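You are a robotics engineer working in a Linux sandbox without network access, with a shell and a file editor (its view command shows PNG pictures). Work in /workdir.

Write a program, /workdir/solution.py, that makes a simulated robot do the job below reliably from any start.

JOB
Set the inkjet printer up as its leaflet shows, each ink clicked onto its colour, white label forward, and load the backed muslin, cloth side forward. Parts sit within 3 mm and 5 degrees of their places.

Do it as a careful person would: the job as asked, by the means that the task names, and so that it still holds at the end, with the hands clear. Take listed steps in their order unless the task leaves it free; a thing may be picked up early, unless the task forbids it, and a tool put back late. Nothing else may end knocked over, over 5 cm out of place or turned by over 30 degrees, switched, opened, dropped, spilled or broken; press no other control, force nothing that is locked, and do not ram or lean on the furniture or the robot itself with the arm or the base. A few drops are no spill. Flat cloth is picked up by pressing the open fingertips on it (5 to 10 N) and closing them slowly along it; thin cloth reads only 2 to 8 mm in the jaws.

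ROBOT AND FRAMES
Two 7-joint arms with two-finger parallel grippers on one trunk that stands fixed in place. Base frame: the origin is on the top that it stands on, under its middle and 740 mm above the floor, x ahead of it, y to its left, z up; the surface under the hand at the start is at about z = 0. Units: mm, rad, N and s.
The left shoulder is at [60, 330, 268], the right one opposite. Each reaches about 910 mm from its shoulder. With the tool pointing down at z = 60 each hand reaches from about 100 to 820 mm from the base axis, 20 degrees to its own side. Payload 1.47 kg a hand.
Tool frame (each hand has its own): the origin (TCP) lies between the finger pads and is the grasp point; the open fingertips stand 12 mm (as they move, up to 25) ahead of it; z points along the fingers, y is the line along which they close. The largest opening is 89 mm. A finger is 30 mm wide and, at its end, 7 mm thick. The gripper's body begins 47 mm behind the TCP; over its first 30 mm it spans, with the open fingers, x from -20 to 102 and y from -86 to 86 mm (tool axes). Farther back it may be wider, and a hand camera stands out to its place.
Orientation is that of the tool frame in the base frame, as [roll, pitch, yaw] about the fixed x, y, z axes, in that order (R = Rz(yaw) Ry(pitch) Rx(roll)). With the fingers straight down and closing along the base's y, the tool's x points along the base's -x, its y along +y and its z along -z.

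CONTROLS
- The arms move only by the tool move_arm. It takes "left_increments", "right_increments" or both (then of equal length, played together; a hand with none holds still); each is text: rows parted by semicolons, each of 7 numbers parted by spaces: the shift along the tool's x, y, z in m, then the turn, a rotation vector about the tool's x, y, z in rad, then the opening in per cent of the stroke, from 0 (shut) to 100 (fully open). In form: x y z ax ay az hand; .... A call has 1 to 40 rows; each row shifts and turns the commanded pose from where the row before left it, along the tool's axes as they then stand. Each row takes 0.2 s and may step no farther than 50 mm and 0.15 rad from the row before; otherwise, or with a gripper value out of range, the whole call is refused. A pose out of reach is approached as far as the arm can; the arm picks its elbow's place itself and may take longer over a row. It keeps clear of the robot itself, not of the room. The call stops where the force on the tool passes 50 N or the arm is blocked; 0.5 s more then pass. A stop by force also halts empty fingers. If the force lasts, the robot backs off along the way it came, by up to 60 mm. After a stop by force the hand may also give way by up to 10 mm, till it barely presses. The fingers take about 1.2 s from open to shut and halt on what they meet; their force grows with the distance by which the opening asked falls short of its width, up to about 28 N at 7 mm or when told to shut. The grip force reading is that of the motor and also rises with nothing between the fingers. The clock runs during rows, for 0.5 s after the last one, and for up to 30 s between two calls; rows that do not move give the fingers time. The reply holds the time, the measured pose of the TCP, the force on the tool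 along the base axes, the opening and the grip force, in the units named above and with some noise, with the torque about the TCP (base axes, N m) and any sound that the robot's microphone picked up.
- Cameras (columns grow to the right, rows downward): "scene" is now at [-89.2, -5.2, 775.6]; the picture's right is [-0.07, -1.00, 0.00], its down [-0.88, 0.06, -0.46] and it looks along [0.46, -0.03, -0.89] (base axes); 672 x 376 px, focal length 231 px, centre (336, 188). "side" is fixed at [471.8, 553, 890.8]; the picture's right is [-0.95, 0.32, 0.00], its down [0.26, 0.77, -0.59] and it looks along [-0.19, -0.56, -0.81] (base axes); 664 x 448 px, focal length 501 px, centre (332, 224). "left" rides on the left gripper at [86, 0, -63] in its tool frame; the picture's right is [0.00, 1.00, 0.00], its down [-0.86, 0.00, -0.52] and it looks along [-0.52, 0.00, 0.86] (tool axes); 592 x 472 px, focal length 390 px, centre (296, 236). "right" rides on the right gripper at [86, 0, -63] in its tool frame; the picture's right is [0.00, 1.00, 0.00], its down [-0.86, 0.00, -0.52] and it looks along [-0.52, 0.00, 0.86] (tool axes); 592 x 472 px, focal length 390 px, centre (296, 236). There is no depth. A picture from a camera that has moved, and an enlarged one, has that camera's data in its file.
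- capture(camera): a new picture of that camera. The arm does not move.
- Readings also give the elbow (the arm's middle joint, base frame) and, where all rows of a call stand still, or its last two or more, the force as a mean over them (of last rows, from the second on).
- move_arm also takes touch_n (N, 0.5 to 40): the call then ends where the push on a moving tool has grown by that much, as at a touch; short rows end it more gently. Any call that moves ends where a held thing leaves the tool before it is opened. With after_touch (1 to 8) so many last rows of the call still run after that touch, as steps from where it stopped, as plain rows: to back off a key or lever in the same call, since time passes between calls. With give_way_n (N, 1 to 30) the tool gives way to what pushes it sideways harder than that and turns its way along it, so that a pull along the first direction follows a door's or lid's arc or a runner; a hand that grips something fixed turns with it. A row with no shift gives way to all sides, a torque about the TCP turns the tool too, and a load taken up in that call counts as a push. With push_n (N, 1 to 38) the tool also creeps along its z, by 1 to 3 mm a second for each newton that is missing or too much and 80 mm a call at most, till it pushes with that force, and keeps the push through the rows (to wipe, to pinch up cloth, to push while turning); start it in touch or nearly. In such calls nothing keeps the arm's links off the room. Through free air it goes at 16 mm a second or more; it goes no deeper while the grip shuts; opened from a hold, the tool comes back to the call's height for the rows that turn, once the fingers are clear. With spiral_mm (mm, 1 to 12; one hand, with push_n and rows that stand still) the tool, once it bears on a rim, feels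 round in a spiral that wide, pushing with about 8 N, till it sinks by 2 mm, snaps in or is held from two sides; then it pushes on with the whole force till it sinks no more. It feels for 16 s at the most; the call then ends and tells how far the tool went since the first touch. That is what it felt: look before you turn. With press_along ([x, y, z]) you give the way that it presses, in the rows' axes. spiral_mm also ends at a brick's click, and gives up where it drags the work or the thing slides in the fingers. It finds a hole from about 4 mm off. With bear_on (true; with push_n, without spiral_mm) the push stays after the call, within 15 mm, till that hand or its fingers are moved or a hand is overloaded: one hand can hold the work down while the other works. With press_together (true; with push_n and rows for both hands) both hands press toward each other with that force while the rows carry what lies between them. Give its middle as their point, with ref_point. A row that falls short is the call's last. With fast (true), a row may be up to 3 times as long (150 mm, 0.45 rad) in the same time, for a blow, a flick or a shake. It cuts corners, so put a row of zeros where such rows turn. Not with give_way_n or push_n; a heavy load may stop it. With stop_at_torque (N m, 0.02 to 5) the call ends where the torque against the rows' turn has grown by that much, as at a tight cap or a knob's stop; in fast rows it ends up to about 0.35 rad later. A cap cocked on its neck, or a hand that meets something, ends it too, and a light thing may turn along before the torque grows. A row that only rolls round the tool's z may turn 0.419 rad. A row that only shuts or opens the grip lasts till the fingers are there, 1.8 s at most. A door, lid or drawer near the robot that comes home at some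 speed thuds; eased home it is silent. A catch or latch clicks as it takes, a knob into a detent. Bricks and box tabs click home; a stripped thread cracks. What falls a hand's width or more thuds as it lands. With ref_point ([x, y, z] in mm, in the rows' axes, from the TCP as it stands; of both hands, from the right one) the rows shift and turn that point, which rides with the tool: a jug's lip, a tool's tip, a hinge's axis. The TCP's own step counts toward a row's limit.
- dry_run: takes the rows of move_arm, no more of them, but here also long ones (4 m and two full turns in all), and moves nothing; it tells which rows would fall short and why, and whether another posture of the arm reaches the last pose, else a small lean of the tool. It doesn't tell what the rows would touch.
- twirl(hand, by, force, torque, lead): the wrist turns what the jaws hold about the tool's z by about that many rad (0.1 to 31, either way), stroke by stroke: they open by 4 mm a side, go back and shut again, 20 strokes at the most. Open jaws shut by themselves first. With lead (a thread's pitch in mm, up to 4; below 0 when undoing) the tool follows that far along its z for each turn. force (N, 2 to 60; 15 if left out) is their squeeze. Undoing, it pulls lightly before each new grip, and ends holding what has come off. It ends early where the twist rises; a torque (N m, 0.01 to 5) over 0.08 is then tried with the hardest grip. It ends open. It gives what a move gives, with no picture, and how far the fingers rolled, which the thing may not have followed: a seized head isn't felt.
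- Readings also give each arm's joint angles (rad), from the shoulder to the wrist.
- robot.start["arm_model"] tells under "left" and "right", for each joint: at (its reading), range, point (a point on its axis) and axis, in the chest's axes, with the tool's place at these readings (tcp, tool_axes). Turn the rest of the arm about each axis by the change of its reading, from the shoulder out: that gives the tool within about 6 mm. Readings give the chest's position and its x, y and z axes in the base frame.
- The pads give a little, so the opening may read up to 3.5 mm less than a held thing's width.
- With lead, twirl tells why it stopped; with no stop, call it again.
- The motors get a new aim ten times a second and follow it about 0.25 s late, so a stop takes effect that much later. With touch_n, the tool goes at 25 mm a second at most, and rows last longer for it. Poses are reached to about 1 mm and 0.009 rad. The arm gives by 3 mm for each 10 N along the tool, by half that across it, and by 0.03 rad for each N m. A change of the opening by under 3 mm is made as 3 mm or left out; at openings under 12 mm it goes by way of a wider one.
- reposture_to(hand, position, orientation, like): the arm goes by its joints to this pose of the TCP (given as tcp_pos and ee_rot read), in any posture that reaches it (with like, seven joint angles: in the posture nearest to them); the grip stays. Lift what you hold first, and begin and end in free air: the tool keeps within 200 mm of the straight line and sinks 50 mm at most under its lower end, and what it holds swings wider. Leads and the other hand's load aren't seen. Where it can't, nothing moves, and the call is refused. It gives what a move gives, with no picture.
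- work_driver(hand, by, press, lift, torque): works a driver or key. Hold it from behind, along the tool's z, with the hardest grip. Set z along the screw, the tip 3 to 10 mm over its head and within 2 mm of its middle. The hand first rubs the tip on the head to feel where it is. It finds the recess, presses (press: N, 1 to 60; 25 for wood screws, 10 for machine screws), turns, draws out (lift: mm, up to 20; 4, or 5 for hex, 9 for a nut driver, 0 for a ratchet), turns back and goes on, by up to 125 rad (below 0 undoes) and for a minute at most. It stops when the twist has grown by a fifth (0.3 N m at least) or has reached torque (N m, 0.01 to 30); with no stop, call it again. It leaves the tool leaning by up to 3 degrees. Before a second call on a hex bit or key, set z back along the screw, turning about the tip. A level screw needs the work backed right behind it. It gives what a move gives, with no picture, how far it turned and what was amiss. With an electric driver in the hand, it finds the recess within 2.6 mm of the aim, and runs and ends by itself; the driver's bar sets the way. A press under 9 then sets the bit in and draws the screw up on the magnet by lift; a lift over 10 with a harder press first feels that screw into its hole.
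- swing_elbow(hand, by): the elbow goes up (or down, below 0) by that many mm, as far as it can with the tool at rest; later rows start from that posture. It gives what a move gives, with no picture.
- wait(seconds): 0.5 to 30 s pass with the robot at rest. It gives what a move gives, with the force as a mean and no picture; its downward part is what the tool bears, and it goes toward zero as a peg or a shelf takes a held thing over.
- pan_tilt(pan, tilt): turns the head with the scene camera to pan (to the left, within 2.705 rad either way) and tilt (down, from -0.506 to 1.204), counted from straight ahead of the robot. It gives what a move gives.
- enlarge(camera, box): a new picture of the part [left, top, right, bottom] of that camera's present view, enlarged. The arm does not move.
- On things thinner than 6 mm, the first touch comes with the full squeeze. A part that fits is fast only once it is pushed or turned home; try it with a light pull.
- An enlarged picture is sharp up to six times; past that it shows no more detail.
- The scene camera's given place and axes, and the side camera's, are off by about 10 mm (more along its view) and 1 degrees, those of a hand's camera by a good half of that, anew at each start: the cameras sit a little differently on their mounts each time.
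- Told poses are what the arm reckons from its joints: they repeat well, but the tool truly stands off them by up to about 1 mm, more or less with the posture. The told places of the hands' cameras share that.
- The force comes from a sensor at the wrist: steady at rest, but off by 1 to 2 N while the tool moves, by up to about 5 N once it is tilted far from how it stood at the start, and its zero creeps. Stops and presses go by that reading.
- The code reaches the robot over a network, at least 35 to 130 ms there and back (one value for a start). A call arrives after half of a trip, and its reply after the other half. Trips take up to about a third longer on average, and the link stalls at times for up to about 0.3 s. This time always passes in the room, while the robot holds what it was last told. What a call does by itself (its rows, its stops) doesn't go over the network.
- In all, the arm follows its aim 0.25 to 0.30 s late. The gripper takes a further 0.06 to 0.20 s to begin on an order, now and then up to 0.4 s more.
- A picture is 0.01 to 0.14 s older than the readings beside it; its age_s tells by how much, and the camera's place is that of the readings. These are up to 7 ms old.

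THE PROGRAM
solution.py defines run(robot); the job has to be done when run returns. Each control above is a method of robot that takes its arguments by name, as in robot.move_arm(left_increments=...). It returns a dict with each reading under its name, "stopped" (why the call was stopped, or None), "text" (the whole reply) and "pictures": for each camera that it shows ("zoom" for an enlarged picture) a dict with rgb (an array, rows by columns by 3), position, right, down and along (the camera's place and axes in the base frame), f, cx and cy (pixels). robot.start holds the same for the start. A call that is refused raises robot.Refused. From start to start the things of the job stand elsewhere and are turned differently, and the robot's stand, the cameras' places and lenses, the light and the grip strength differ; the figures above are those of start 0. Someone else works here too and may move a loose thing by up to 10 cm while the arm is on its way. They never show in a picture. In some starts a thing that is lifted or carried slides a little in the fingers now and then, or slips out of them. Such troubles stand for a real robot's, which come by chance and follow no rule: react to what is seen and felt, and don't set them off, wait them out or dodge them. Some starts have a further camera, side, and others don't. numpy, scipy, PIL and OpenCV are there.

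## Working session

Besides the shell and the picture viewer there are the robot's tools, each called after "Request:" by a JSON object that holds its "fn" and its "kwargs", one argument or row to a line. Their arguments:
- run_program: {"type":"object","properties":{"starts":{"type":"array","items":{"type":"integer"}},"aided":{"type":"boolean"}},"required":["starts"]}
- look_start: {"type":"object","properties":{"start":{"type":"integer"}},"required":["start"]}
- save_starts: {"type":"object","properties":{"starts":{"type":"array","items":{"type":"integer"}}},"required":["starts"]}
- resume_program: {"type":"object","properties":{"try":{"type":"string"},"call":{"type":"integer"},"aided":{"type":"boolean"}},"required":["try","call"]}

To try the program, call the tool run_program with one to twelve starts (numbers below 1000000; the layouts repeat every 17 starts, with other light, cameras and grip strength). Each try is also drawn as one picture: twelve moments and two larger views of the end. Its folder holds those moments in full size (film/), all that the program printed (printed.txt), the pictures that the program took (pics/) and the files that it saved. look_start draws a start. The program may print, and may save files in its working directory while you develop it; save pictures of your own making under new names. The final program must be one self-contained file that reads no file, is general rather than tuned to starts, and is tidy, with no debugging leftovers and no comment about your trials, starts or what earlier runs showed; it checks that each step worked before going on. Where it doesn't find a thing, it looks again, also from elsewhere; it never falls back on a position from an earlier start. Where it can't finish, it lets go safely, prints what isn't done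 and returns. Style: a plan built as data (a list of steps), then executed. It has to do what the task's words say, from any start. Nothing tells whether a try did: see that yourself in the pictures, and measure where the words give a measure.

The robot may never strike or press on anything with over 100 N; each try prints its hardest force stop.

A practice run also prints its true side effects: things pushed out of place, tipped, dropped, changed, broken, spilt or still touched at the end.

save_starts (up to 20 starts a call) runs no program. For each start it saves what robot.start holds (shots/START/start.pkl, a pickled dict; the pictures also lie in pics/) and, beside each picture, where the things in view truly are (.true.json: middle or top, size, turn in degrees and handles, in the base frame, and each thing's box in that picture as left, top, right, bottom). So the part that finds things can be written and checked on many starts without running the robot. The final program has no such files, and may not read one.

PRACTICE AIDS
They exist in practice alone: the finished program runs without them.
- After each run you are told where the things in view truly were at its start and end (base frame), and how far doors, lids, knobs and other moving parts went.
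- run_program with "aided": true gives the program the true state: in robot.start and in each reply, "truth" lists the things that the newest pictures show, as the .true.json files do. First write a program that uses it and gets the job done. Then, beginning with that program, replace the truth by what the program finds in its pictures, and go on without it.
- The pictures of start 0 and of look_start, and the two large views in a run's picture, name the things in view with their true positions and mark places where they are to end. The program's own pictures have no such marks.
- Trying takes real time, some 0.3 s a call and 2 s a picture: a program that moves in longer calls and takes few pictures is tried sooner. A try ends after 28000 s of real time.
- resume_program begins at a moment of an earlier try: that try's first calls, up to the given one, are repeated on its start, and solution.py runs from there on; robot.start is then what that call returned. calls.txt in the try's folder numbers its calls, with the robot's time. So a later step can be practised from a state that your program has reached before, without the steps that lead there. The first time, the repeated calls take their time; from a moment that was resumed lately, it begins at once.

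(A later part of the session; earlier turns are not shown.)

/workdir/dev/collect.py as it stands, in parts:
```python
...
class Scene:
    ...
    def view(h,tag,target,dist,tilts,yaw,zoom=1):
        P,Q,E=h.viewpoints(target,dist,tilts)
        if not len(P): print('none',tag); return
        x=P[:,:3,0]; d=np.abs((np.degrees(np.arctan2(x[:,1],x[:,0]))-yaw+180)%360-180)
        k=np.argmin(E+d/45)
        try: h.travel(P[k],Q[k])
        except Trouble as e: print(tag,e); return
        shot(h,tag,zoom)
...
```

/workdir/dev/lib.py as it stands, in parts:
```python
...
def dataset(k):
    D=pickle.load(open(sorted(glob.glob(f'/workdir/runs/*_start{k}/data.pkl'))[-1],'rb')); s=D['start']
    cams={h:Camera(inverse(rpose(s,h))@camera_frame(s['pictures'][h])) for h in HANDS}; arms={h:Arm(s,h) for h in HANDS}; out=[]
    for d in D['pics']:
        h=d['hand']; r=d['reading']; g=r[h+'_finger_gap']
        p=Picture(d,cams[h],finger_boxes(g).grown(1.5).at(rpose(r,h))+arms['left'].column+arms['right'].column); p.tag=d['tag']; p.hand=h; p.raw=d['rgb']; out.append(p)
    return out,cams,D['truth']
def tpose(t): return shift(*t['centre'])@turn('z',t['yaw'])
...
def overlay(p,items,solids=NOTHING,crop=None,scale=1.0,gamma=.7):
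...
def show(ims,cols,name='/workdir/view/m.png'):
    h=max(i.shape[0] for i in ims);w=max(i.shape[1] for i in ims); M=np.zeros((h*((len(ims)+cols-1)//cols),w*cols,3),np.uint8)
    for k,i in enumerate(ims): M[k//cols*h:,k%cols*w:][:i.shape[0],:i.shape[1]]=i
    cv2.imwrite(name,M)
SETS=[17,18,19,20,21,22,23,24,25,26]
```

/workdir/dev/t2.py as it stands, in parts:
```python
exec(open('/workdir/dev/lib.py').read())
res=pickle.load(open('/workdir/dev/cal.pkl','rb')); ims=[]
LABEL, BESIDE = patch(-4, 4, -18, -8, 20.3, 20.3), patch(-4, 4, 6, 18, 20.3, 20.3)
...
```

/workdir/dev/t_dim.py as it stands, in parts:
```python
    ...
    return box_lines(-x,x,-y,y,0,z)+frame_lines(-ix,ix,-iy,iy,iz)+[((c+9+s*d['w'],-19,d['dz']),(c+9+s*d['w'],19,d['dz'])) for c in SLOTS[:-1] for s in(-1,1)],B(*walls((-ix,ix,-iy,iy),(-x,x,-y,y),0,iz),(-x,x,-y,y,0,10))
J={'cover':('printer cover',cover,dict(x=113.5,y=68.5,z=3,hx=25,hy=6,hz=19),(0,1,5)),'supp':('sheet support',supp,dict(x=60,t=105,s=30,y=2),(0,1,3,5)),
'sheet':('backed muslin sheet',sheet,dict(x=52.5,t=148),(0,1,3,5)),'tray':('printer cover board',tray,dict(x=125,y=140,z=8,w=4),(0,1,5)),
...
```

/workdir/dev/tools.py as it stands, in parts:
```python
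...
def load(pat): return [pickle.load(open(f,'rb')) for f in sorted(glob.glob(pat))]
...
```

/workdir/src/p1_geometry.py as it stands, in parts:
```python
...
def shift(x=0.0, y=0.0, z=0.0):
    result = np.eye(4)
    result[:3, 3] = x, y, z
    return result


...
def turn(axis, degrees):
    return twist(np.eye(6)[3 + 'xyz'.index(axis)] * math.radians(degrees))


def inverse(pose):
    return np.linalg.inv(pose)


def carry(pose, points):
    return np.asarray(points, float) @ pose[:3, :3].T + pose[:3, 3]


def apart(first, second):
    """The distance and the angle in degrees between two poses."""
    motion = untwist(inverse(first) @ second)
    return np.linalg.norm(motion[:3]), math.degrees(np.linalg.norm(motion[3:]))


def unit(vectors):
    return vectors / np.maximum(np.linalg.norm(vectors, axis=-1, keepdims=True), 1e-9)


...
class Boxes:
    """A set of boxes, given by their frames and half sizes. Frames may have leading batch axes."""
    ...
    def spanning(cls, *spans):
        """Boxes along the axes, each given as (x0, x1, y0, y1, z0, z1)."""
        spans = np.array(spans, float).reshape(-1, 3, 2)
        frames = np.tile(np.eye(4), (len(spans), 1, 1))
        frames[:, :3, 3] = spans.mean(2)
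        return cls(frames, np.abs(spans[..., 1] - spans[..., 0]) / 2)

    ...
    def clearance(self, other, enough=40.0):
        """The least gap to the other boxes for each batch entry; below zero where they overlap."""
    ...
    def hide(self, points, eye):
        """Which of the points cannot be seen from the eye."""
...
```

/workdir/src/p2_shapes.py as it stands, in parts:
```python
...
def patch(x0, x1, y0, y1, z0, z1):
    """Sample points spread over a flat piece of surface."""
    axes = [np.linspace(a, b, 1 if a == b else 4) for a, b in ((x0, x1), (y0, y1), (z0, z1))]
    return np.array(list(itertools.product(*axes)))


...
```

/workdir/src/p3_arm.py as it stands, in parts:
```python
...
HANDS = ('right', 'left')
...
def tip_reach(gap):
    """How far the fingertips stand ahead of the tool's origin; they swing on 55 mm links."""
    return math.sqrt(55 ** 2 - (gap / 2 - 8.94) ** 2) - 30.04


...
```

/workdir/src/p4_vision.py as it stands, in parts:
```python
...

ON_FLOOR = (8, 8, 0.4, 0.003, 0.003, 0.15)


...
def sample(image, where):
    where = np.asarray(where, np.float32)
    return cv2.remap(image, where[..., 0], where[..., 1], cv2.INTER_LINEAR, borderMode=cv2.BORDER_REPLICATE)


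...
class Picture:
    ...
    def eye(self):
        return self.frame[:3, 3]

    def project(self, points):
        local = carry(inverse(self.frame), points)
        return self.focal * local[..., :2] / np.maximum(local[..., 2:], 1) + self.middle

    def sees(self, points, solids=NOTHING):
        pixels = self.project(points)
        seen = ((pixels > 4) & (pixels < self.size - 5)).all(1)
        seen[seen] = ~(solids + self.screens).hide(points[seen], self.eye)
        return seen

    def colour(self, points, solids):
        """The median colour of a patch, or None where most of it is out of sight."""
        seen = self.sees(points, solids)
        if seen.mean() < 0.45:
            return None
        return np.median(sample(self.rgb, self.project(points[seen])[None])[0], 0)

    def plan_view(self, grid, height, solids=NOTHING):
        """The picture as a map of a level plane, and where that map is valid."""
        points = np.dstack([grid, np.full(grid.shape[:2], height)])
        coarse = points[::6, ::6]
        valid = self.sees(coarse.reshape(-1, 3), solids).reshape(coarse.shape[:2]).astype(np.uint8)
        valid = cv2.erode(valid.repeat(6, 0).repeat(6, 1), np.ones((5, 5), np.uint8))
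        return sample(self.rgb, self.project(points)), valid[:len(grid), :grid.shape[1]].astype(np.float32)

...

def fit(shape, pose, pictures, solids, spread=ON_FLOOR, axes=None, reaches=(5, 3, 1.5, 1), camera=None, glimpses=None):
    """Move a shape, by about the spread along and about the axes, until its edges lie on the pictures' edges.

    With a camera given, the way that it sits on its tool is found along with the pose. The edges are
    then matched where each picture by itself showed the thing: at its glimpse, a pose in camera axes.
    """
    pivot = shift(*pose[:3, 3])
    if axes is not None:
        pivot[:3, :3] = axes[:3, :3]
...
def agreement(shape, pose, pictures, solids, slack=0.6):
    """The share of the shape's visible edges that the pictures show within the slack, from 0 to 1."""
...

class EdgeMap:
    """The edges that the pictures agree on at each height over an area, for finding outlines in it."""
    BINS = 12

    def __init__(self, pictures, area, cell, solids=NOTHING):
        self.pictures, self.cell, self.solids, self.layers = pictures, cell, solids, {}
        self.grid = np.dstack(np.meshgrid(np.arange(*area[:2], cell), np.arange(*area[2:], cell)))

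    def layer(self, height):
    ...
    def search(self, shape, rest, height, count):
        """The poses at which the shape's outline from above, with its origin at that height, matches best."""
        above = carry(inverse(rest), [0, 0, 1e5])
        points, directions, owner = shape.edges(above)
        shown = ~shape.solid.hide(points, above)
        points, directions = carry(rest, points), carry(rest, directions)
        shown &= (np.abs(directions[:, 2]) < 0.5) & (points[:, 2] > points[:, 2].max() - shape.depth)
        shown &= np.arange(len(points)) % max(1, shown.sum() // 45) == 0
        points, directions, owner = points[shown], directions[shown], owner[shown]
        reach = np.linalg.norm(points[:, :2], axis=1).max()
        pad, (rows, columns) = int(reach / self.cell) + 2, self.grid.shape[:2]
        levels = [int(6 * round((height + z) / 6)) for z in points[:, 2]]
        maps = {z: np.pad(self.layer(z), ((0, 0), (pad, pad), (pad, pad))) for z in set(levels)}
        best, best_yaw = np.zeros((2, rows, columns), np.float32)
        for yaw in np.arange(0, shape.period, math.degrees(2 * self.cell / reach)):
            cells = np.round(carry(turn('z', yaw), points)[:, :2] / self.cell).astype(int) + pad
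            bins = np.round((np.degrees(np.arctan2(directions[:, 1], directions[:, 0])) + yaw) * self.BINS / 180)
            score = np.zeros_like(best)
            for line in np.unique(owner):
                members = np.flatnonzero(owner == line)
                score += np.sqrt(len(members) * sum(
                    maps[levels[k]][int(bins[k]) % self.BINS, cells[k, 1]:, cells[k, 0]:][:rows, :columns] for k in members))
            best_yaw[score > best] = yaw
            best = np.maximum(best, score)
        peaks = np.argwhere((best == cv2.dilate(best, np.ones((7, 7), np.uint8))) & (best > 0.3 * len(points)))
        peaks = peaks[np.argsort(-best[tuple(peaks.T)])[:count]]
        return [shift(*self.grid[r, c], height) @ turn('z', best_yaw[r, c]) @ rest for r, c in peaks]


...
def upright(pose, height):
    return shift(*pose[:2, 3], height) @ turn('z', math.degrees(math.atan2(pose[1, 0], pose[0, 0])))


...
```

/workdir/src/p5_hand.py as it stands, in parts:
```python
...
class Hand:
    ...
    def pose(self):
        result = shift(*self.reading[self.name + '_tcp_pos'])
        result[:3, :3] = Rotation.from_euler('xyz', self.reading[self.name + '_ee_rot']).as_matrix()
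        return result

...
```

View /workdir/view/m.png

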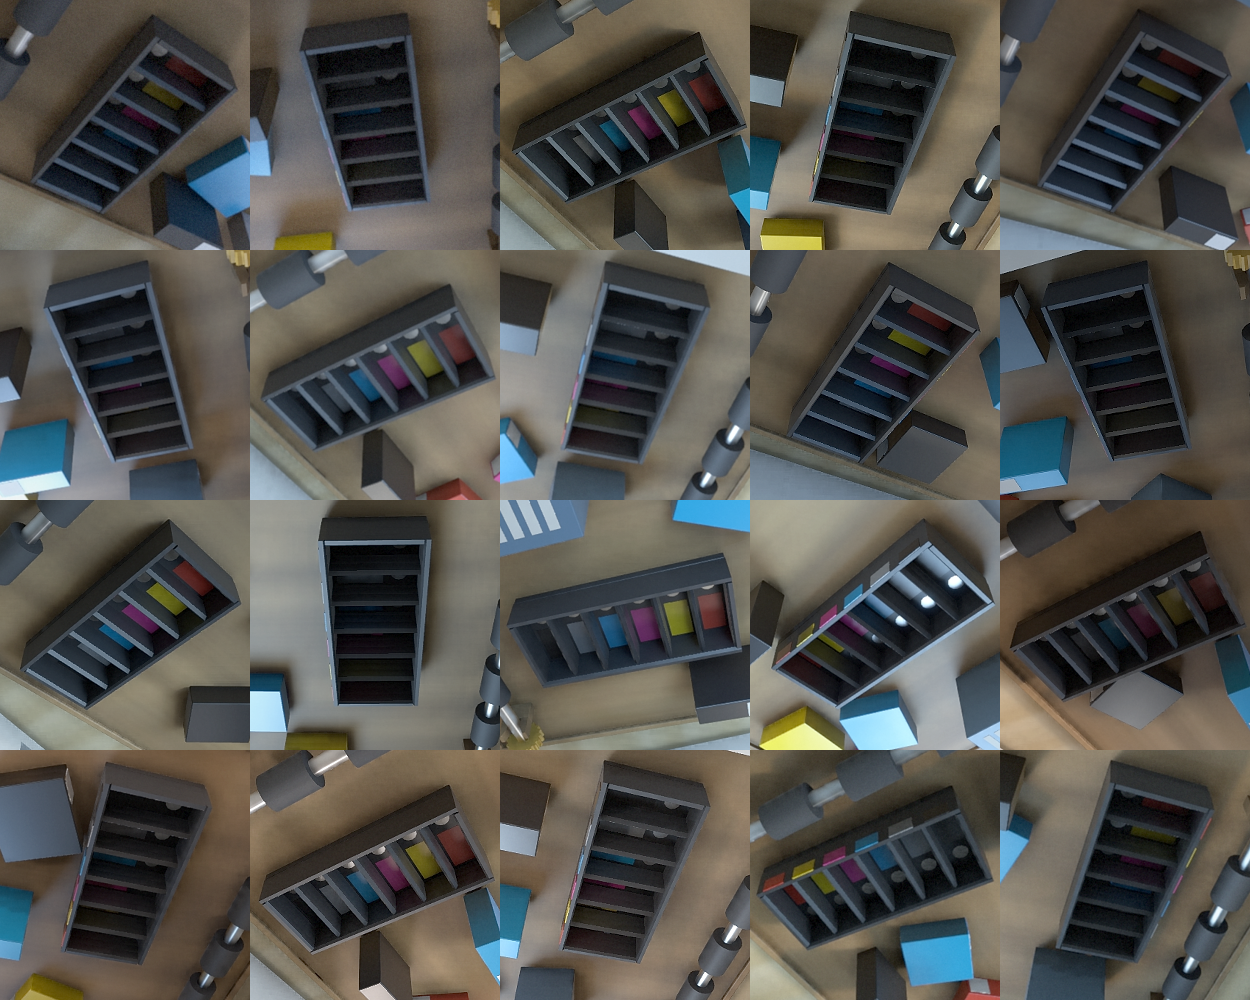

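```bash
cd /workdir && cat > dev/t1.py <<'E'
exec(open('/workdir/dev/lib.py').read())
res=pickle.load(open('/workdir/dev/cal.pkl','rb')); ims=[]
for k in SETS:
    P,cams,T=dataset(k)
    for h in HANDS: cams[h].offset=res[k,h][1]
    n=[n for n in T if 'muslin' in n][0]; c=T[n]; g=tpose(c); C=[p for p in P if p.tag==n]; s=f'{k} '
    g=fit(SHEET,g,C,NOTHING,(3,3,.5,.04,.01,.05)); s+=f'{agreement(SHEET,g,C,NOTHING):.2f} '
    O=SUPPORT.solid.at(tpose(T['sheet support']))
    for p in [p for p in P if p.tag in(n,'sheet support')]:
        d=unit(carry(inverse(g),p.eye)); col=p.colour(carry(g,patch(-40,40,np.sign(d[1]),np.sign(d[1]),0,60)),O)
        if col is not None and abs(d[1])>.12: s+=f"{'F' if d[1]<0 else 'B'}{abs(d[1]):.1f}{col.astype(int)} "
    print(s)
    if k<23:
      for p in C: ims.append(overlay(p,[],crop=(c['centre'],95),scale=210,gamma=1))
show(ims,6)
E
python3 dev/t1.py| sed 's/  */ /g'
```

```text
17 0.64 B0.3[63 66 69] B0.6[60 62 65] F0.4[101 97 84] B0.2[66 67 71] B0.4[64 67 70] F0.5[104 100 88] 
18 0.70 B0.6[ 99 105 110] B0.3[89 93 98] F0.5[138 138 121] B0.5[ 92 97 101] B0.2[105 112 116] F0.6[140 139 123] 
19 0.72 B0.3[ 97 99 106] B0.6[ 97 99 106] F0.4[156 151 136] B0.1[ 97 98 104] B0.4[ 95 97 104] F0.5[144 142 129] 
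20 0.66 B0.6[112 125 142] B0.3[108 121 137] F0.6[162 164 152] B0.5[107 119 135] B0.2[118 132 150] F0.6[156 158 146] 
21 0.75 B0.3[88 93 98] B0.6[84 88 92] F0.4[128 121 102] B0.2[91 94 98] B0.4[85 89 94] F0.5[110 105 88] 
22 0.65 B0.5[70 79 85] B0.4[63 71 79] F0.5[123 124 110] B0.3[65 73 79] B0.3[76 86 93] F0.6[112 113 100] 
23 0.46 B0.1[117 122 127] B0.7[114 119 126] F0.2[160 152 130] B0.6[106 112 118] F0.2[186 176 151] 
24 0.58 B0.5[83 88 92] B0.4[ 90 96 101] F0.5[191 187 162] B0.5[89 94 98] B0.2[77 81 85] F0.6[193 190 164] 
25 0.59 B0.6[102 98 97] B0.3[97 94 91] F0.6[153 139 114] B0.5[93 90 88] B0.1[105 99 95] F0.5[154 140 115] 
26 0.73 B0.6[105 113 119] B0.3[108 116 122] F0.6[144 139 115] B0.5[108 117 123] F0.6[155 149 124] 
```

View /workdir/view/m.png

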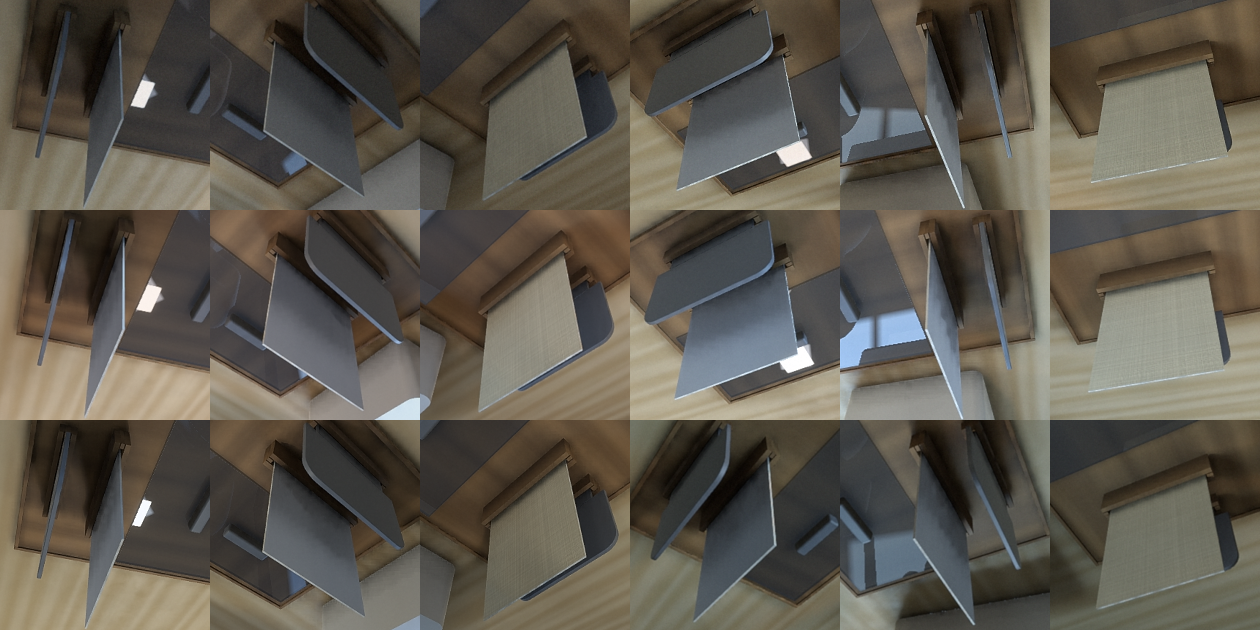

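```bash
cd /workdir && mv src/p3_arm.py src/p2_arm.py && rm src/p2_shapes.py && cat > src/p3_shapes.py <<'E'


# ---------------------------------------------------------------- shapes

def frame_lines(x0, x1, y0, y1, z, inset=0.0):
    """The four sides of a level rectangle, each stopping short of the corners by the inset."""
    return [((x0 + inset, y, z), (x1 - inset, y, z)) for y in (y0, y1)] + \
           [((x, y0 + inset, z), (x, y1 - inset, z)) for x in (x0, x1)]


def box_lines(x0, x1, y0, y1, z0, z1):
    return frame_lines(x0, x1, y0, y1, z0) + frame_lines(x0, x1, y0, y1, z1) + \
        [((x, y, z0), (x, y, z1)) for x in (x0, x1) for y in (y0, y1)]


def walls(inner, outer, z0, z1):
    """The four boxes between two level rectangles, each given as (x0, x1, y0, y1)."""
    return [(outer[0], inner[0], *outer[2:], z0, z1), (inner[1], outer[1], *outer[2:], z0, z1),
            (*outer[:2], outer[2], inner[2], z0, z1), (*outer[:2], inner[3], outer[3], z0, z1)]


def centred(x, y, half_x, half_y):
    return x - half_x, x + half_x, y - half_y, y + half_y


def patch(x0, x1, y0, y1, z0, z1):
    """Sample points spread over a flat piece of surface."""
    axes = [np.linspace(a, b, 1 if a == b else 4) for a, b in ((x0, x1), (y0, y1), (z0, z1))]
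    return np.array(list(itertools.product(*axes)))


@dataclass(eq=False)
class Grip:
    """The tool's pose in a thing's axes, and how wide the thing is there."""
    pose: np.ndarray
    width: float

    @property
    def opening(self):
        return max(self.width + 8, 16)


def pinch(tip, across, width, leans=(0,)):
    """The grips with the fingertips at a point, closing along an axis and leaning about it."""
    frame = shift(*tip) @ {'x': turn('z', 90), 'y': np.eye(4), 'z': turn('x', 90)}[across]
    return [Grip(frame @ turn('y', 180 + lean) @ turn('z', flip) @ shift(z=-tip_reach(width)), width)
            for lean in leans for flip in (0, 180)]


def box_grips(halves, axes):
    """Grips on a box from all round, with the fingertips stopping short of its far sides."""
    grips = []
    for across, lean in itertools.product(axes, range(0, 360, 15)):
        side, _, ahead = pinch((0, 0, 0), across, 0, [lean])[0].pose[:3, :3].T.round(6)
        tip = np.sign(ahead) * np.minimum(8 * np.abs(ahead), np.array(halves) - 2.5 - 15 * np.abs(side))
        grips += pinch(tip, across, 2 * halves['xyz'.index(across)], [lean])
    return grips


@dataclass(eq=False)
class Shape:
    """A kind of thing, in its own axes.

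    spans are the boxes that it fills, and lines and rods the edges that a camera sees of it. It can lie
    in any of the rests. Its outline is alike in all the ways; each of the marks tells those apart by two
    patches and the colour weights in which the first exceeds the second. It is put in its place with one
    of the seating grips, and may be moved about with any of the other grips.
    """
    spans: list
    lines: list
    rods: list = ()
    rests: list = (np.eye(4),)
    ways: list = (np.eye(4),)
    marks: list = ()
    seating_grips: list = ()
    other_grips: list = ()
    period: int = 180
    spacing: float = 3.0
    outline_depth: float = 13.0

    def __post_init__(self):
        self.solid = Boxes.spanning(*self.spans)
        self.corners = np.array([corner for span in self.spans
                                 for corner in itertools.product(span[0:2], span[2:4], span[4:6])], float)
        self.radius = np.linalg.norm(self.corners, axis=1).max()

    def height(self, pose):
        """How far above its lowest point the thing's origin is."""
        return -(self.corners @ pose[2, :3]).min()

    def edges(self, eye):
        """Points along the edges as seen from the eye, their directions and the line that each lies on."""
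        lines = list(self.lines)
        facing = unit(eye * [0, 1, 1])
        across = np.cross([1, 0, 0], facing)
        for x0, x1, radius, ends in self.rods:
            lines += [((x0, 0, 0) + s * radius * across, (x1, 0, 0) + s * radius * across) for s in (-1, 1)]
            arc = radius * np.array([math.cos(a) * facing + math.sin(a) * across for a in (-0.9, -0.3, 0.3, 0.9)])
            lines += [((x, 0, 0) + a, (x, 0, 0) + b) for x in ends for a, b in zip(arc, arc[1:])]
        begin, end = np.array(lines, float).transpose(1, 0, 2)
        counts = np.maximum(1, np.round(np.linalg.norm(end - begin, axis=1) / self.spacing)).astype(int)
        owner = np.repeat(np.arange(len(lines)), counts)
        share = np.concatenate([(np.arange(n) + 1) / (n + 1) for n in counts])[:, None]
        return begin[owner] + share * (end - begin)[owner], unit(end - begin)[owner], owner


EITHER_END = (np.eye(4), turn('z', 180))
BRIGHTER, WARMER = np.array([1, 1, 1]) / 3, np.array([1, 0, -1])
SLOTS = (-45, -27, -9, 9, 27, 45)
CAVITY, RECESS = (-109.7, 109.7, -81.8, 47.6), (-114, 114, -86, 52)
CARRIAGE, SOCKET = centred(-35, -36, 59.2, 28.3), centred(72, -36, 21.7, 26.7)
TRAY_FLOOR = 6

PRINTER = Shape(
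    spans=walls(RECESS, (-145, 145, -97.5, 97.5), 0, 95) + walls(CAVITY, RECESS, 0, 91) + [(*CAVITY, 0, 34)]
    + walls(centred(-35, -36, 56, 25), CARRIAGE, 34, 49) + walls(centred(72, -36, 18.5, 23.5), SOCKET, 34, 54)
    + [(*centred(x, 22, 3.1, 9.1), 34, 74) for x in (-82, 82)] + [(-110, 110, -6, 0, 42, 48)],
    lines=frame_lines(-145, 145, -97.5, 97.5, 95, 18) + frame_lines(*RECESS, 95) + frame_lines(*CAVITY, 91)
    + frame_lines(*centred(0, 64, 56.4, 4.1), 95) + frame_lines(*centred(0, 84, 47.7, 4.4), 95)
    + frame_lines(*CARRIAGE, 49) + frame_lines(*SOCKET, 54),
    period=360, spacing=6)

TRAY = Shape(
    spans=[(-125, 125, -140, 140, 0, TRAY_FLOOR)] + walls((-121, 121, -136, 136), (-125, 125, -140, 140), 0, 8.5),
    lines=frame_lines(-125, 125, -140, 140, 8.5) + frame_lines(-125, 125, -140, 140, 0)
    + frame_lines(-121, 121, -136, 136, 8.5),
    spacing=10, outline_depth=3)

ROLLER = Shape(
    spans=[(-106, 106, -2.8, 2.8, -2.8, 2.8), (-102, -94, -8, 8, -8, 8)]
    + [(x - 12, x + 12, -6.3, 6.3, -6.3, 6.3) for x in (-42, 0, 42)],
    lines=[],
    rods=[(x - 12, x + 12, 9, (x - 12, x + 12)) for x in (-42, 0, 42)]
    + [(-92, -56, 4, ()), (-28, -14, 4, ()), (14, 28, 4, ()), (56, 106, 4, (106,)), (-102, -94, 11.5, (-102, -94))],
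    ways=EITHER_END, marks=[(patch(-100, -96, -3, 3, 9, 9), patch(96, 100, -1, 1, 3, 3), WARMER)],
    seating_grips=pinch((0, 0, -6.5), 'y', 18),
    other_grips=[grip for x in (-42, 0, 42) for grip in pinch((x, 0, -1.5), 'y', 18, (-20, 20))],
    period=360, outline_depth=16)

PAD = Shape(
    spans=[(-18, 18, -23, 23, -22, 22)],
    lines=box_lines(-17.85, 17.85, -22.85, 22.85, -22, 21.9)
    + [((-12, y + side, 22.2), (12, y + side, 22.2)) for y in range(-14, 15, 7) for side in (-2.05, 2.05)],
    seating_grips=pinch((0, 0, 4), 'x', 36) + pinch((0, 0, 4), 'y', 46) + pinch((0, 0, 7), 'x', 36, (-15, 15)),
    other_grips=box_grips((18, 23, 22), 'xyz'))

HEAD = Shape(
    spans=walls((-53.5, 53.5, -22.5, 22.5), (-55.5, 55.5, -24.5, 24.5), -11, 10.5)
    + [(-55.5, 55.5, -24.5, 24.5, -11, -6)] + [(x + 7.5, x + 10.5, -22, 22, -11, 6.6) for x in SLOTS[:-1]],
    lines=box_lines(-55.5, 55.5, -24.5, 24.5, -11, 10.5)
    + [((x + side, -20, 6.6), (x + side, 20, 6.6)) for x in SLOTS[:-1] for side in (7.5, 10.5)],
    ways=EITHER_END,
    marks=[(patch(x - 3, x + 3, -14, 0, -5.5, -5.5), patch(-x - 3, -x + 3, -14, 0, -5.5, -5.5), WARMER) for x in SLOTS[3:]],
    seating_grips=[grip for x in (0, -18, 18) for grip in pinch((x, 0, 2.8), 'y', 49)],
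    other_grips=box_grips((55.5, 24.5, 10.5), 'y'))

LABEL, BESIDE_LABEL = patch(-3.5, 3.5, -17, -9, 20.3, 20.3), patch(-3.5, 3.5, -2, 12, 20.3, 20.3)
CARTRIDGE = Shape(
    spans=[(-7, 7, -21, 21, -20, 20)],
    lines=box_lines(-7, 7, -21, 21, -20, 20),
    rests=[np.eye(4), turn('y', 90)],
    ways=[turn('x', angle) @ end for angle in range(0, 360, 90) for end in EITHER_END],
    marks=[(LABEL, BESIDE_LABEL, BRIGHTER)],
    seating_grips=pinch((0, 0, 12), 'x', 14),
    other_grips=box_grips((7, 21, 20), 'xyz'))

COVER = Shape(
    spans=[(-113.7, 113.7, -68.6, 68.6, -9.5, -6.5), (-28, 28, -7, 7, -7, 9.5)],
    lines=frame_lines(-113.7, 113.7, -68.6, 68.6, -7) + frame_lines(-28, 28, -6, 6, 8.5, 3),
    seating_grips=pinch((0, 0, -3.5), 'y', 14),
    other_grips=pinch((0, 0, 1), 'y', 14, (-20, 20)),
    spacing=5)

SUPPORT = Shape(
    spans=[(-60, 60, -1.8, 1.8, -22.5, 52.5), (-45, 45, -1.8, 1.8, -52.5, -22.5)],
    lines=[((s * x0, y, z0), (s * x1, y, z1)) for y in (-1.8, 1.8) for s in (-1, 1) for x0, z0, x1, z1 in (
        (0, 52.5, 46, 52.5), (60, -22, 60, 38), (45, -22.5, 60, -22.5), (45, -52, 45, -23), (0, -52.5, 45, -52.5))],
    seating_grips=pinch((0, 0, 34), 'y', 3.6) + pinch((42, 0, 36), 'y', 3.6, (30, 45)) + pinch((-42, 0, 36), 'y', 3.6, (-30, -45)),
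    spacing=4)

SHEET = Shape(
    spans=[(-52.5, 52.5, -0.65, 0.65, -74, 74)],
    lines=box_lines(-52.5, 52.5, -0.65, 0.65, -74, 74),
    ways=EITHER_END, marks=[(patch(-40, 40, -1, -1, 45, 66), patch(-40, 40, 1, 1, 45, 66), 2 * WARMER)],
    seating_grips=pinch((0, 0, 57), 'y', 1.3),
    spacing=5)
E
sed -i 's/shape.depth)/shape.outline_depth)/' src/p4_vision.py
cat > dev/t3.py <<'E'
exec(open('/workdir/dev/lib.py').read())
res=pickle.load(open('/workdir/dev/cal.pkl','rb')); ims=[]
for k in SETS:
    P,cams,T=dataset(k)
    for h in HANDS: cams[h].offset=res[k,h][1]
    V=[p for p in P if p.tag=='survey' and p.hand=='right']
    t=[t for n,t in T.items() if 'shirt' in n]
    if not t: continue
    for p in V[-2:-1]:
        im=overlay(p,[],scale=.4,gamma=1); r,g,b=cv2.GaussianBlur(p.rgb,(0,0),2).transpose(2,0,1)
        m=np.clip(128+600*np.log((g+5)/(np.maximum(r,b)+5)),0,255).astype(np.uint8)
        ims+=[im,cv2.cvtColor(cv2.resize(m,im.shape[1::-1]),cv2.COLOR_GRAY2BGR)]
show(ims,4)
E
python3 dev/t3.py
```

```text
(no output)
```

View /workdir/view/m.png

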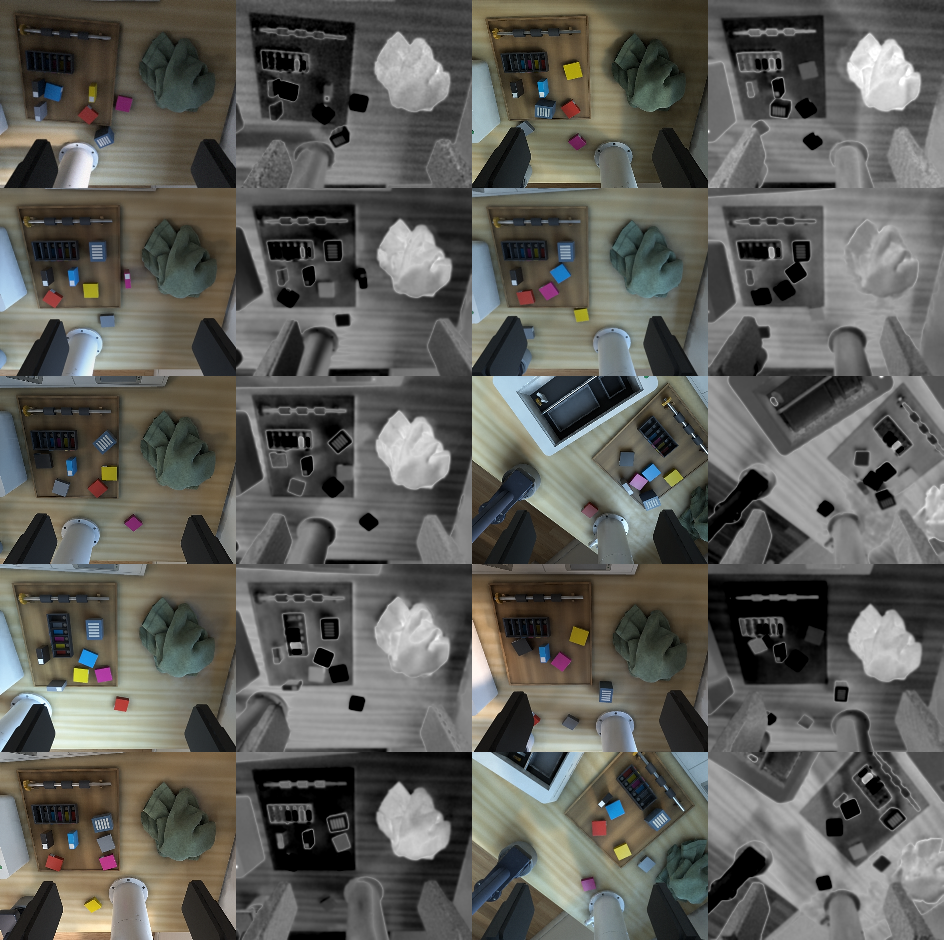

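```bash
cd /workdir && python3 - <<'E'
s=open('src/p3_shapes.py').read()
s=s.replace("""    seating_grips=pinch((0, 0, 4), 'x', 36)""","""    rests=[np.eye(4), turn('y', 90)],
    ways=[turn('x', angle) for angle in range(0, 360, 90)],
    marks=[(patch(-9, 9, -14, 7, 22.3, 22.3), patch(-9, 9, -10.5, 10.5, 22.3, 22.3), BRIGHTER)],
    seating_grips=pinch((0, 0, 4), 'x', 36)""")
open('src/p3_shapes.py','w').write(s)

s=open('src/p4_vision.py').read()
a=s.index("    def colour(self"); b=s.index("    def plan_view")
s=s[:a]+'''    def colours(self, points):
        return sample(self.rgb, self.project(points)[None])[0]

'''+s[b:]
s=s.replace("ON_FLOOR = (8, 8, 0.4, 0.003, 0.003, 0.15)\n","LEVEL, TIPPED = (8, 8, 3, 0.003, 0.003, 0.15), (8, 8, 6, 0.15, 0.15, 0.15)\n")
s=s.replace("spread=ON_FLOOR","spread=LEVEL")
a=s.index("class EdgeMap")
s=s[:a]+'''def typical(values):
    """The median of the values that are known, or NaN."""
    known = [value for value in values if not np.isnan(value).any()]
    return np.median(known, 0) if known else math.nan


def shown_part(points, pose, eye, solids):
    """The points of a patch that an eye has a fair view of; none where that is the smaller part."""
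    normal, points = pose[:3, np.ptp(points, axis=0).argmin()], carry(pose, points)
    seen = ~solids.hide(points, eye)
    return points[seen & (seen.mean() > 0.45) & (abs(unit(eye - points[0]) @ normal) > 0.25)]


def patch_colours(points, pose, pictures, solids):
    """The logarithm of a patch's colour in each picture, NaN where it does not show."""
    result = np.full((len(pictures), 3), math.nan)
    for k, picture in enumerate(pictures):
        shown = shown_part(points, pose, picture.eye, solids)
        shown = shown[picture.sees(shown)]
        if len(shown) > 4:
            result[k] = np.log(np.median(picture.colours(shown), 0) + 8)
    return result


def mark_strength(shape, pose, pictures, solids):
    """How plainly the shape's marks show where this pose has them, NaN where they are out of sight."""
    strengths = []
    for *patches, weights in shape.marks:
        first, second = (patch_colours(points, pose, pictures, solids) @ weights for points in patches)
        strengths.append(typical(first - second))
        if math.isnan(strengths[-1]) and not weights.sum():
            strengths[-1] = typical(first) - typical(second)
    return typical(strengths)


'''+s[a:]
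open('src/p4_vision.py','w').write(s)
E
cat > src/p5_scene.py <<'E'


# ---------------------------------------------------------------- the scene

WORKTOP = (-40, 560, -760, 680)
TABLE = Boxes.spanning((-500, 900, -1300, 1300, -50, 0), (700, 900, -1300, 1300, 0, 900))
TRUNK = Boxes.spanning((-48, 48, -48, 48, 0, 75), (-150, 35, -35, 35, 0, 145), (-160, -50, -45, 45, 0, 900))
UNEXPLORED = Boxes.spanning((140, 700, -900, 900, 0, 160), (520, 700, -900, 900, 0, 270))
UNEXPLORED_SIDE = Boxes.spanning((150, 900, -1300, -530, 0, 900), (-500, 900, -1300, -620, 0, 900))
CRADLES = Boxes.spanning(*[(*centred(x, 0, 3.5, 9.5), -22, 8) for x in (-82, 82)])
RACK = Boxes.spanning((-60, 60, -9, 9, 0, 34))
SEEN, CONFIRMED = 0.42, 0.5


@dataclass(eq=False)
class Thing:
    """One thing: its pose (None while it is lost) and how much a close look has told about it."""
    name: str
    shape: Shape
    pose: np.ndarray = None
    last_place: np.ndarray = None
    inspected: bool = False
    oriented: bool = False
    seated: bool = False
    tint: np.ndarray = None

    @property
    def solid(self):
        return self.shape.solid.at(self.pose)

    def lose(self):
        self.last_place, self.pose, self.tint = self.pose[:3, 3], None, None
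        self.inspected = self.oriented = self.seated = False


def levelled(pose):
    """The pose, turned by the least that brings one of its axes upright."""
    axis = np.abs(pose[2, :3]).argmax()
    tilt = np.cross(pose[:3, axis] * np.sign(pose[2, axis]), [0, 0, 1])
    result = pose.copy()
    result[:3, :3] = cv2.Rodrigues(unit(tilt) * math.asin(np.linalg.norm(tilt)))[0] @ pose[:3, :3]
    return result


def around(place, reach):
    return (max(place[0] - reach, WORKTOP[0]), min(place[0] + reach, WORKTOP[1]),
            max(place[1] - reach, WORKTOP[2]), min(place[1] + reach, WORKTOP[3]))


class Scene:
    """What is known of the room and of the things in it."""

    def __init__(self, things):
        self.things, self.printer, self.trays = things, Thing('printer', PRINTER), []
        self.keep_out, self.fittings = UNEXPLORED + UNEXPLORED_SIDE, NOTHING

    def bodies(self, without=()):
        """All that is sure to block a view."""
        return sum((thing.solid for thing in (self.printer, *self.things)
                    if thing.pose is not None and thing not in without), TRUNK)

    def solids(self, without=()):
        """All that a hand has to keep clear of."""
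        return sum((tray.solid for tray in self.trays), self.bodies(without) + self.fittings + self.keep_out + TABLE)

    def floor(self, place):
        on_tray = any((np.abs(carry(inverse(tray.pose), place)[:2]) < (125, 140)).all() for tray in self.trays)
        return TRAY_FLOOR if on_tray else 0

    def refine(self, thing, guess, pictures, slack=0.6):
        """Fit a thing to the pictures, lying level unless they show it tipped: how well it fits, and the pose."""
        shape, bodies = thing.shape, self.bodies([thing])
        level = fit(shape, levelled(guess), pictures, bodies)
        tipped = fit(shape, guess if apart(guess, level)[1] > 4 else level, pictures, bodies, TIPPED)
        scores = [agreement(shape, pose, pictures, bodies, slack) for pose in (level, tipped)]
        if scores[1] > scores[0] + 0.06:
            return scores[1], tipped
        level = levelled(level)
        hovers = level[2, 3] - shape.height(level) - self.floor(level[:3, 3])
        return scores[0], shift(z=-hovers * (abs(hovers) < 2)) @ level

    def map_trays(self, pictures):
        """Find the trays. The wall and the leaflet are kept clear of by zones beside and behind the right one."""
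        bodies, found = self.bodies(), []
        for guess in EdgeMap(pictures, WORKTOP, 3.0, bodies).search(TRAY, np.eye(4), 0, 8):
            pose = fit(TRAY, guess, pictures, bodies, (8, 8, 0.1, 1e-4, 1e-4, 0.1), reaches=(8, 5, 3, 1.5))
            found.append((agreement(TRAY, pose, pictures, bodies, 1.2), Thing('tray', TRAY, upright(pose, 0))))
        self.trays = []
        for _, tray in sorted(found, key=lambda pair: -pair[0]):
            if all(tray.solid.clearance(other.solid) > -15 for other in (self.printer, *self.trays)):
                self.trays = (self.trays + [tray])[:2]
        if len(self.trays) < 2:
            return False
        x, y = min((tray.pose[:2, 3] for tray in self.trays), key=lambda place: place[1])
        wall = Boxes.spanning((150, 900, -1300, y - 430, 0, 900), (-500, 900, -1300, y - 390, 0, 250),
                              (-500, 900, -1300, y - 520, 0, 900))
        leaflet = Boxes.spanning((0, 200, -280, 280, 0, 320)).at(shift(x + 135, y) @ turn('y', 30))
        self.keep_out = wall + leaflet
        return True

    def map_shirt(self, pictures):
        """Add the green heap of cloth, as columns that reach as high as the pictures allow."""
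        grid = np.dstack(np.meshgrid(np.arange(*WORKTOP[:2], 16), np.arange(*WORKTOP[2:], 16)))
        tops, bodies = np.zeros(grid.shape[:2]), self.bodies()
        for height in range(10, 120, 20):
            green = views = 0
            for picture in pictures:
                image, _ = picture.plan_view(grid, height)
                points = np.dstack([grid, np.full(tops.shape, height)]).reshape(-1, 3)
                seen = picture.sees(points, bodies).reshape(tops.shape)
                green += seen & (image[..., 1] > 1.1 * image[..., 0]) & (image[..., 1] > 0.93 * image[..., 2])
                views += seen
            filled = ((green > 0.6 * views) & (tops == height - 10)).astype(np.uint8)
            if height == 10:
                filled = cv2.morphologyEx(cv2.morphologyEx(filled, cv2.MORPH_CLOSE, np.ones((2, 2)), anchor=(0, 0)),
                                          cv2.MORPH_OPEN, np.ones((5, 5))) * 0 + cv2.morphologyEx(filled, cv2.MORPH_OPEN, np.ones((3, 3)))
            tops += 20 * filled
        self.fittings += Boxes.spanning(*[(*centred(*place, 8, 8), 0, top) for place, top in zip(grid[tops > 0], tops[tops > 0])])

    def map_holders(self):
        """Add the cradles and racks that things were found standing in."""
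        for thing in self.things:
            if thing.pose is not None and thing.shape is ROLLER and thing.pose[2, 3] > 19:
                self.fittings += CRADLES.at(thing.pose)
            if thing.pose is not None and thing.shape in (SUPPORT, SHEET):
                self.fittings += RACK.at(upright(thing.pose, 0))

    def _sightings(self, thing, edges, count):
        """Fitted poses for a lost thing that lie in no other thing, the best first."""
        bodies, found = self.bodies(), []
        for rest in thing.shape.rests:
            guesses = edges.search(thing.shape, rest, thing.shape.height(rest) + TRAY_FLOOR - 1 + thing.shape.raised, 40)
            guesses = [guess for guess in guesses if thing.shape.solid.at(guess).clearance(bodies) > -6]
            found += [self.refine(thing, guess, edges.pictures, 1.0) for guess in guesses[:count]]
        return [pair for pair in sorted(found, key=lambda pair: -pair[0]) if pair[0] > SEEN]

    def spot(self, pictures, area, refuted=()):
        """Give each lost thing the best pose that the pictures offer in an area, but none at a refuted place."""
        edges = EdgeMap(pictures, area, 1.5, self.bodies())
        for shape in (HEAD, ROLLER, PAD, SHEET, SUPPORT, COVER, CARTRIDGE):
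            lost = [thing for thing in self.things if thing.shape is shape and thing.pose is None]
            for _, pose in self._sightings(lost[0], edges, len(lost) + 5) if lost else ():
                if lost and shape.solid.at(pose).clearance(self.bodies()) > -3 and not any(
                        np.linalg.norm(pose[:3, 3] - place) < 8 for place in refuted):
                    lost.pop(0).pose = pose

    def free_places(self, thing, foot):
        """Bare spots at an easy distance from an arm's foot, the roomiest and nearest first."""
        left = max(tray.pose[1, 3] for tray in self.trays) + 125
        places = np.array([(x, y, self.floor((x, y, 0))) for x in range(80, 440, 15) for y in range(WORKTOP[2], int(left), 15)
                           if 240 < math.hypot(x - foot[0], y - foot[1]) < 450], float)
        half = 0.8 * thing.shape.radius + 5
        probes = Boxes.spanning((-half, half, -half, half, 0, 1)).at(np.array([shift(*place) for place in places]))
        rims = sum((Boxes(tray.solid.frames[1:], tray.solid.halves[1:]) for tray in self.trays), NOTHING)
        others = self.bodies([thing]) + self.fittings + self.keep_out
        room = probes.clearance(Boxes(others.frames, others.halves + [0, 0, 10]), 60)
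        merit = np.where((probes.clearance(rims) > 3) & (room > 10), room, -math.inf)
        merit -= 0.05 * np.linalg.norm(places - thing.pose[:3, 3], axis=1)
        chosen = []
        while len(chosen) < 4 and merit.max() > -math.inf:
            chosen.append(places[merit.argmax()])
            merit[np.linalg.norm(places - chosen[-1], axis=1) < 60] = -math.inf
        return chosen
E
mv src/p5_hand.py src/p6_hand.py
python3 - <<'E'
s=open('/workdir/src/p3_shapes.py').read()
s=s.replace("    outline_depth: float = 13.0\n","    outline_depth: float = 13.0\n    raised: float = 0.0\n").replace("period=360, outline_depth=16)","period=360, outline_depth=16, raised=6)")
open('/workdir/src/p3_shapes.py','w').write(s)
s=open('/workdir/src/p5_scene.py').read()
a=s.index("                filled = cv2.morphologyEx(cv2.morph"); b=s.index("            tops += 20")
s=s[:a]+"                filled = cv2.morphologyEx(filled, cv2.MORPH_OPEN, np.ones((3, 3)))\n"+s[b:]
open('/workdir/src/p5_scene.py','w').write(s)
E
cat > dev/t_sc.py <<'E'
exec(open('/workdir/dev/lib.py').read())
res=pickle.load(open('/workdir/dev/cal.pkl','rb'))
KINDS=dict(roller=ROLLER,pad=PAD,head=HEAD,cover=COVER,support=SUPPORT,muslin=SHEET)
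for k in [int(a) for a in sys.argv[1:]] or SETS:
    P,cams,T=dataset(k); t0=time.time()
    for h in HANDS: cams[h].offset=res[k,h][1]
    V=[p for p in P if p.tag=='survey']; sc=Scene([Thing(n,s) for n,s in KINDS.items()]+[Thing('cartridge',CARTRIDGE) for _ in range(6)]); sc.printer.pose=res[k,'right'][0]
    sc.map_trays(V[:-2]); out=f'{k} trays '
    def err(t,w):
        m=[np.linalg.norm(t.pose[:3,3]-T[n]['centre']) for n in T if w in n and 'leaflet' not in n]
        return f'{min(m):.0f}' if m else '?'
    out+=' '.join(err(t,'board') for t in sc.trays); t1=time.time()
    sc.spot(V,WORKTOP); t2=time.time(); sc.map_shirt(V); F=sc.fittings
    for t in sc.things:
        out+=f' {t.name[:4]} '+('LOST' if t.pose is None else err(t,t.name))
        if t.pose is not None and t.name!='cartridge':
            n=[n for n in T if t.name in n][0]; C=[p for p in P if p.tag==n]; s,g=sc.refine(t,t.pose,C); out+=f'({s:.2f}'
            if t.shape.marks:
                e=[mark_strength(t.shape,tpose(T[n])@inverse(levelled(tpose(T[n])))@g@w,C,sc.bodies()) for w in t.shape.ways]; w=t.shape.ways[np.nan_to_num(e,nan=-9).argmax()]
                out+=f" {np.nan_to_num(e,nan=-9).max():.1f} {apart(g@w,tpose(T[n]))[1]:.0f}"
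            out+=')'
    sh=[t for n,t in T.items() if 'shirt' in n]
    print(out,'| shirt',len(F.halves),F.frames[:,:2,3].min(0),F.frames[:,:2,3].max(0),2*F.halves[:,2].max(),sh[0]['centre'] if sh else '',f'{t1-t0:.0f} {t2-t1:.0f} {time.time()-t2:.0f}s')
E
python3 dev/t_sc.py 2>&1 | sed 's/  */ /g'
```

```text
17 trays 15 17 roll 2(0.63 1.0 1) pad 2(0.94 0.5 180) head 1(0.90 1.0 0) cove LOST supp 306(0.00) musl LOST cart 1 cart 2 cart 2 cart 1 cart 1 cart 2 | shirt 107 [ 232. -696.] [ 408. -520.] 120.0 [326.0, -612.0, 32.0] 1 10 0s
18 trays 15 26 roll 456(0.00 -9.0 89) pad 2(0.94 0.4 180) head 1(0.93 1.5 1) cove LOST supp 238(0.28) musl 2(0.69 0.4 1) cart 2 cart 2 cart 2 cart 2 cart 1 cart 1 | shirt 113 [ 232. -504.] [ 424. -328.] 120.0 [326.0, -412.0, 32.0] 1 10 0s
19 trays 17 16 roll 3(0.64 0.9 0) pad 2(0.90 0.4 180) head 3(0.83 0.8 0) cove LOST supp 11(0.41) musl 4(0.74 0.3 2) cart 2 cart 2 cart 2 cart 1 cart 2 cart 2 | shirt 104 [ 232. -696.] [ 424. -536.] 120.0 [326.0, -612.0, 32.0] 0 10 1s
20 trays 17 15 roll LOST pad 1(0.83 0.5 180) head 1(0.77 1.3 0) cove LOST supp 339(0.24) musl 301(0.35 -9.0 179) cart 0 cart 1 cart 1 cart 1 cart 1 cart 1 | shirt 115 [ 232. -504.] [ 424. -328.] 120.0 [326.0, -412.0, 32.0] 1 10 0s
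21 trays 16 18 roll 0(0.71 1.0 0) pad 1(0.96 0.5 180) head 18(0.74 -9.0 180) cove LOST supp 317(0.00) musl 563(0.00 -9.0 179) cart 1 cart 1 cart 1 cart 1 cart 1 cart 1 | shirt 107 [ 232. -696.] [ 424. -536.] 120.0 [326.0, -612.0, 32.0] 1 10 0s
22 trays 16 20 roll 2(0.71 0.9 0) pad 3(0.96 0.4 180) head 3(0.88 1.8 0) cove LOST supp 409(0.00) musl LOST cart 2 cart 4 cart 2 cart 2 cart 3 cart 3 | shirt 112 [ 248. -584.] [ 552. -344.] 120.0 [326.0, -512.0, 32.0] 1 11 0s
23 trays 32 16 roll 1(0.65 0.9 0) pad 1(0.89 0.5 180) head 1(0.79 1.1 0) cove LOST supp 267(0.38) musl 4(0.66 -9.0 179) cart 1 cart 0 cart 0 cart 0 cart 0 cart 0 | shirt 68 [ 200. -760.] [ 552. -328.] 120.0 [276.0, -762.0, 32.0] 0 10 0s
24 trays 15 17 roll LOST pad 1(0.95 0.4 180) head 1(0.93 1.0 0) cove LOST supp LOST musl 758(0.00 -9.0 170) cart 1 cart 1 cart 1 cart 1 cart 1 cart 1 | shirt 88 [ 248. -488.] [ 408. -328.] 120.0 [326.0, -412.0, 32.0] 1 10 0s
25 trays 15 17 roll 4(0.73 1.0 0) pad 2(0.95 0.5 180) head 2(0.96 1.1 1) cove LOST supp 163(0.27) musl 5(0.60 0.4 1) cart 2 cart 168 cart 3 cart 2 cart 248 cart 2 | shirt 39 [ 184. -536.] [ 264. -424.] 120.0 [276.0, -462.0, 32.0] 1 10 1s
26 trays 17 15 roll 1(0.70 1.2 0) pad 1(0.95 0.6 180) head 2(0.87 -9.0 0) cove LOST supp 2(0.71) musl 708(0.00 -9.0 175) cart 1 cart 1 cart 0 cart 0 cart 0 cart 1 | shirt 175 [ 40. -760.] [ 520. -312.] 120.0 [326.0, -412.0, 32.0] 0 10 0s
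```

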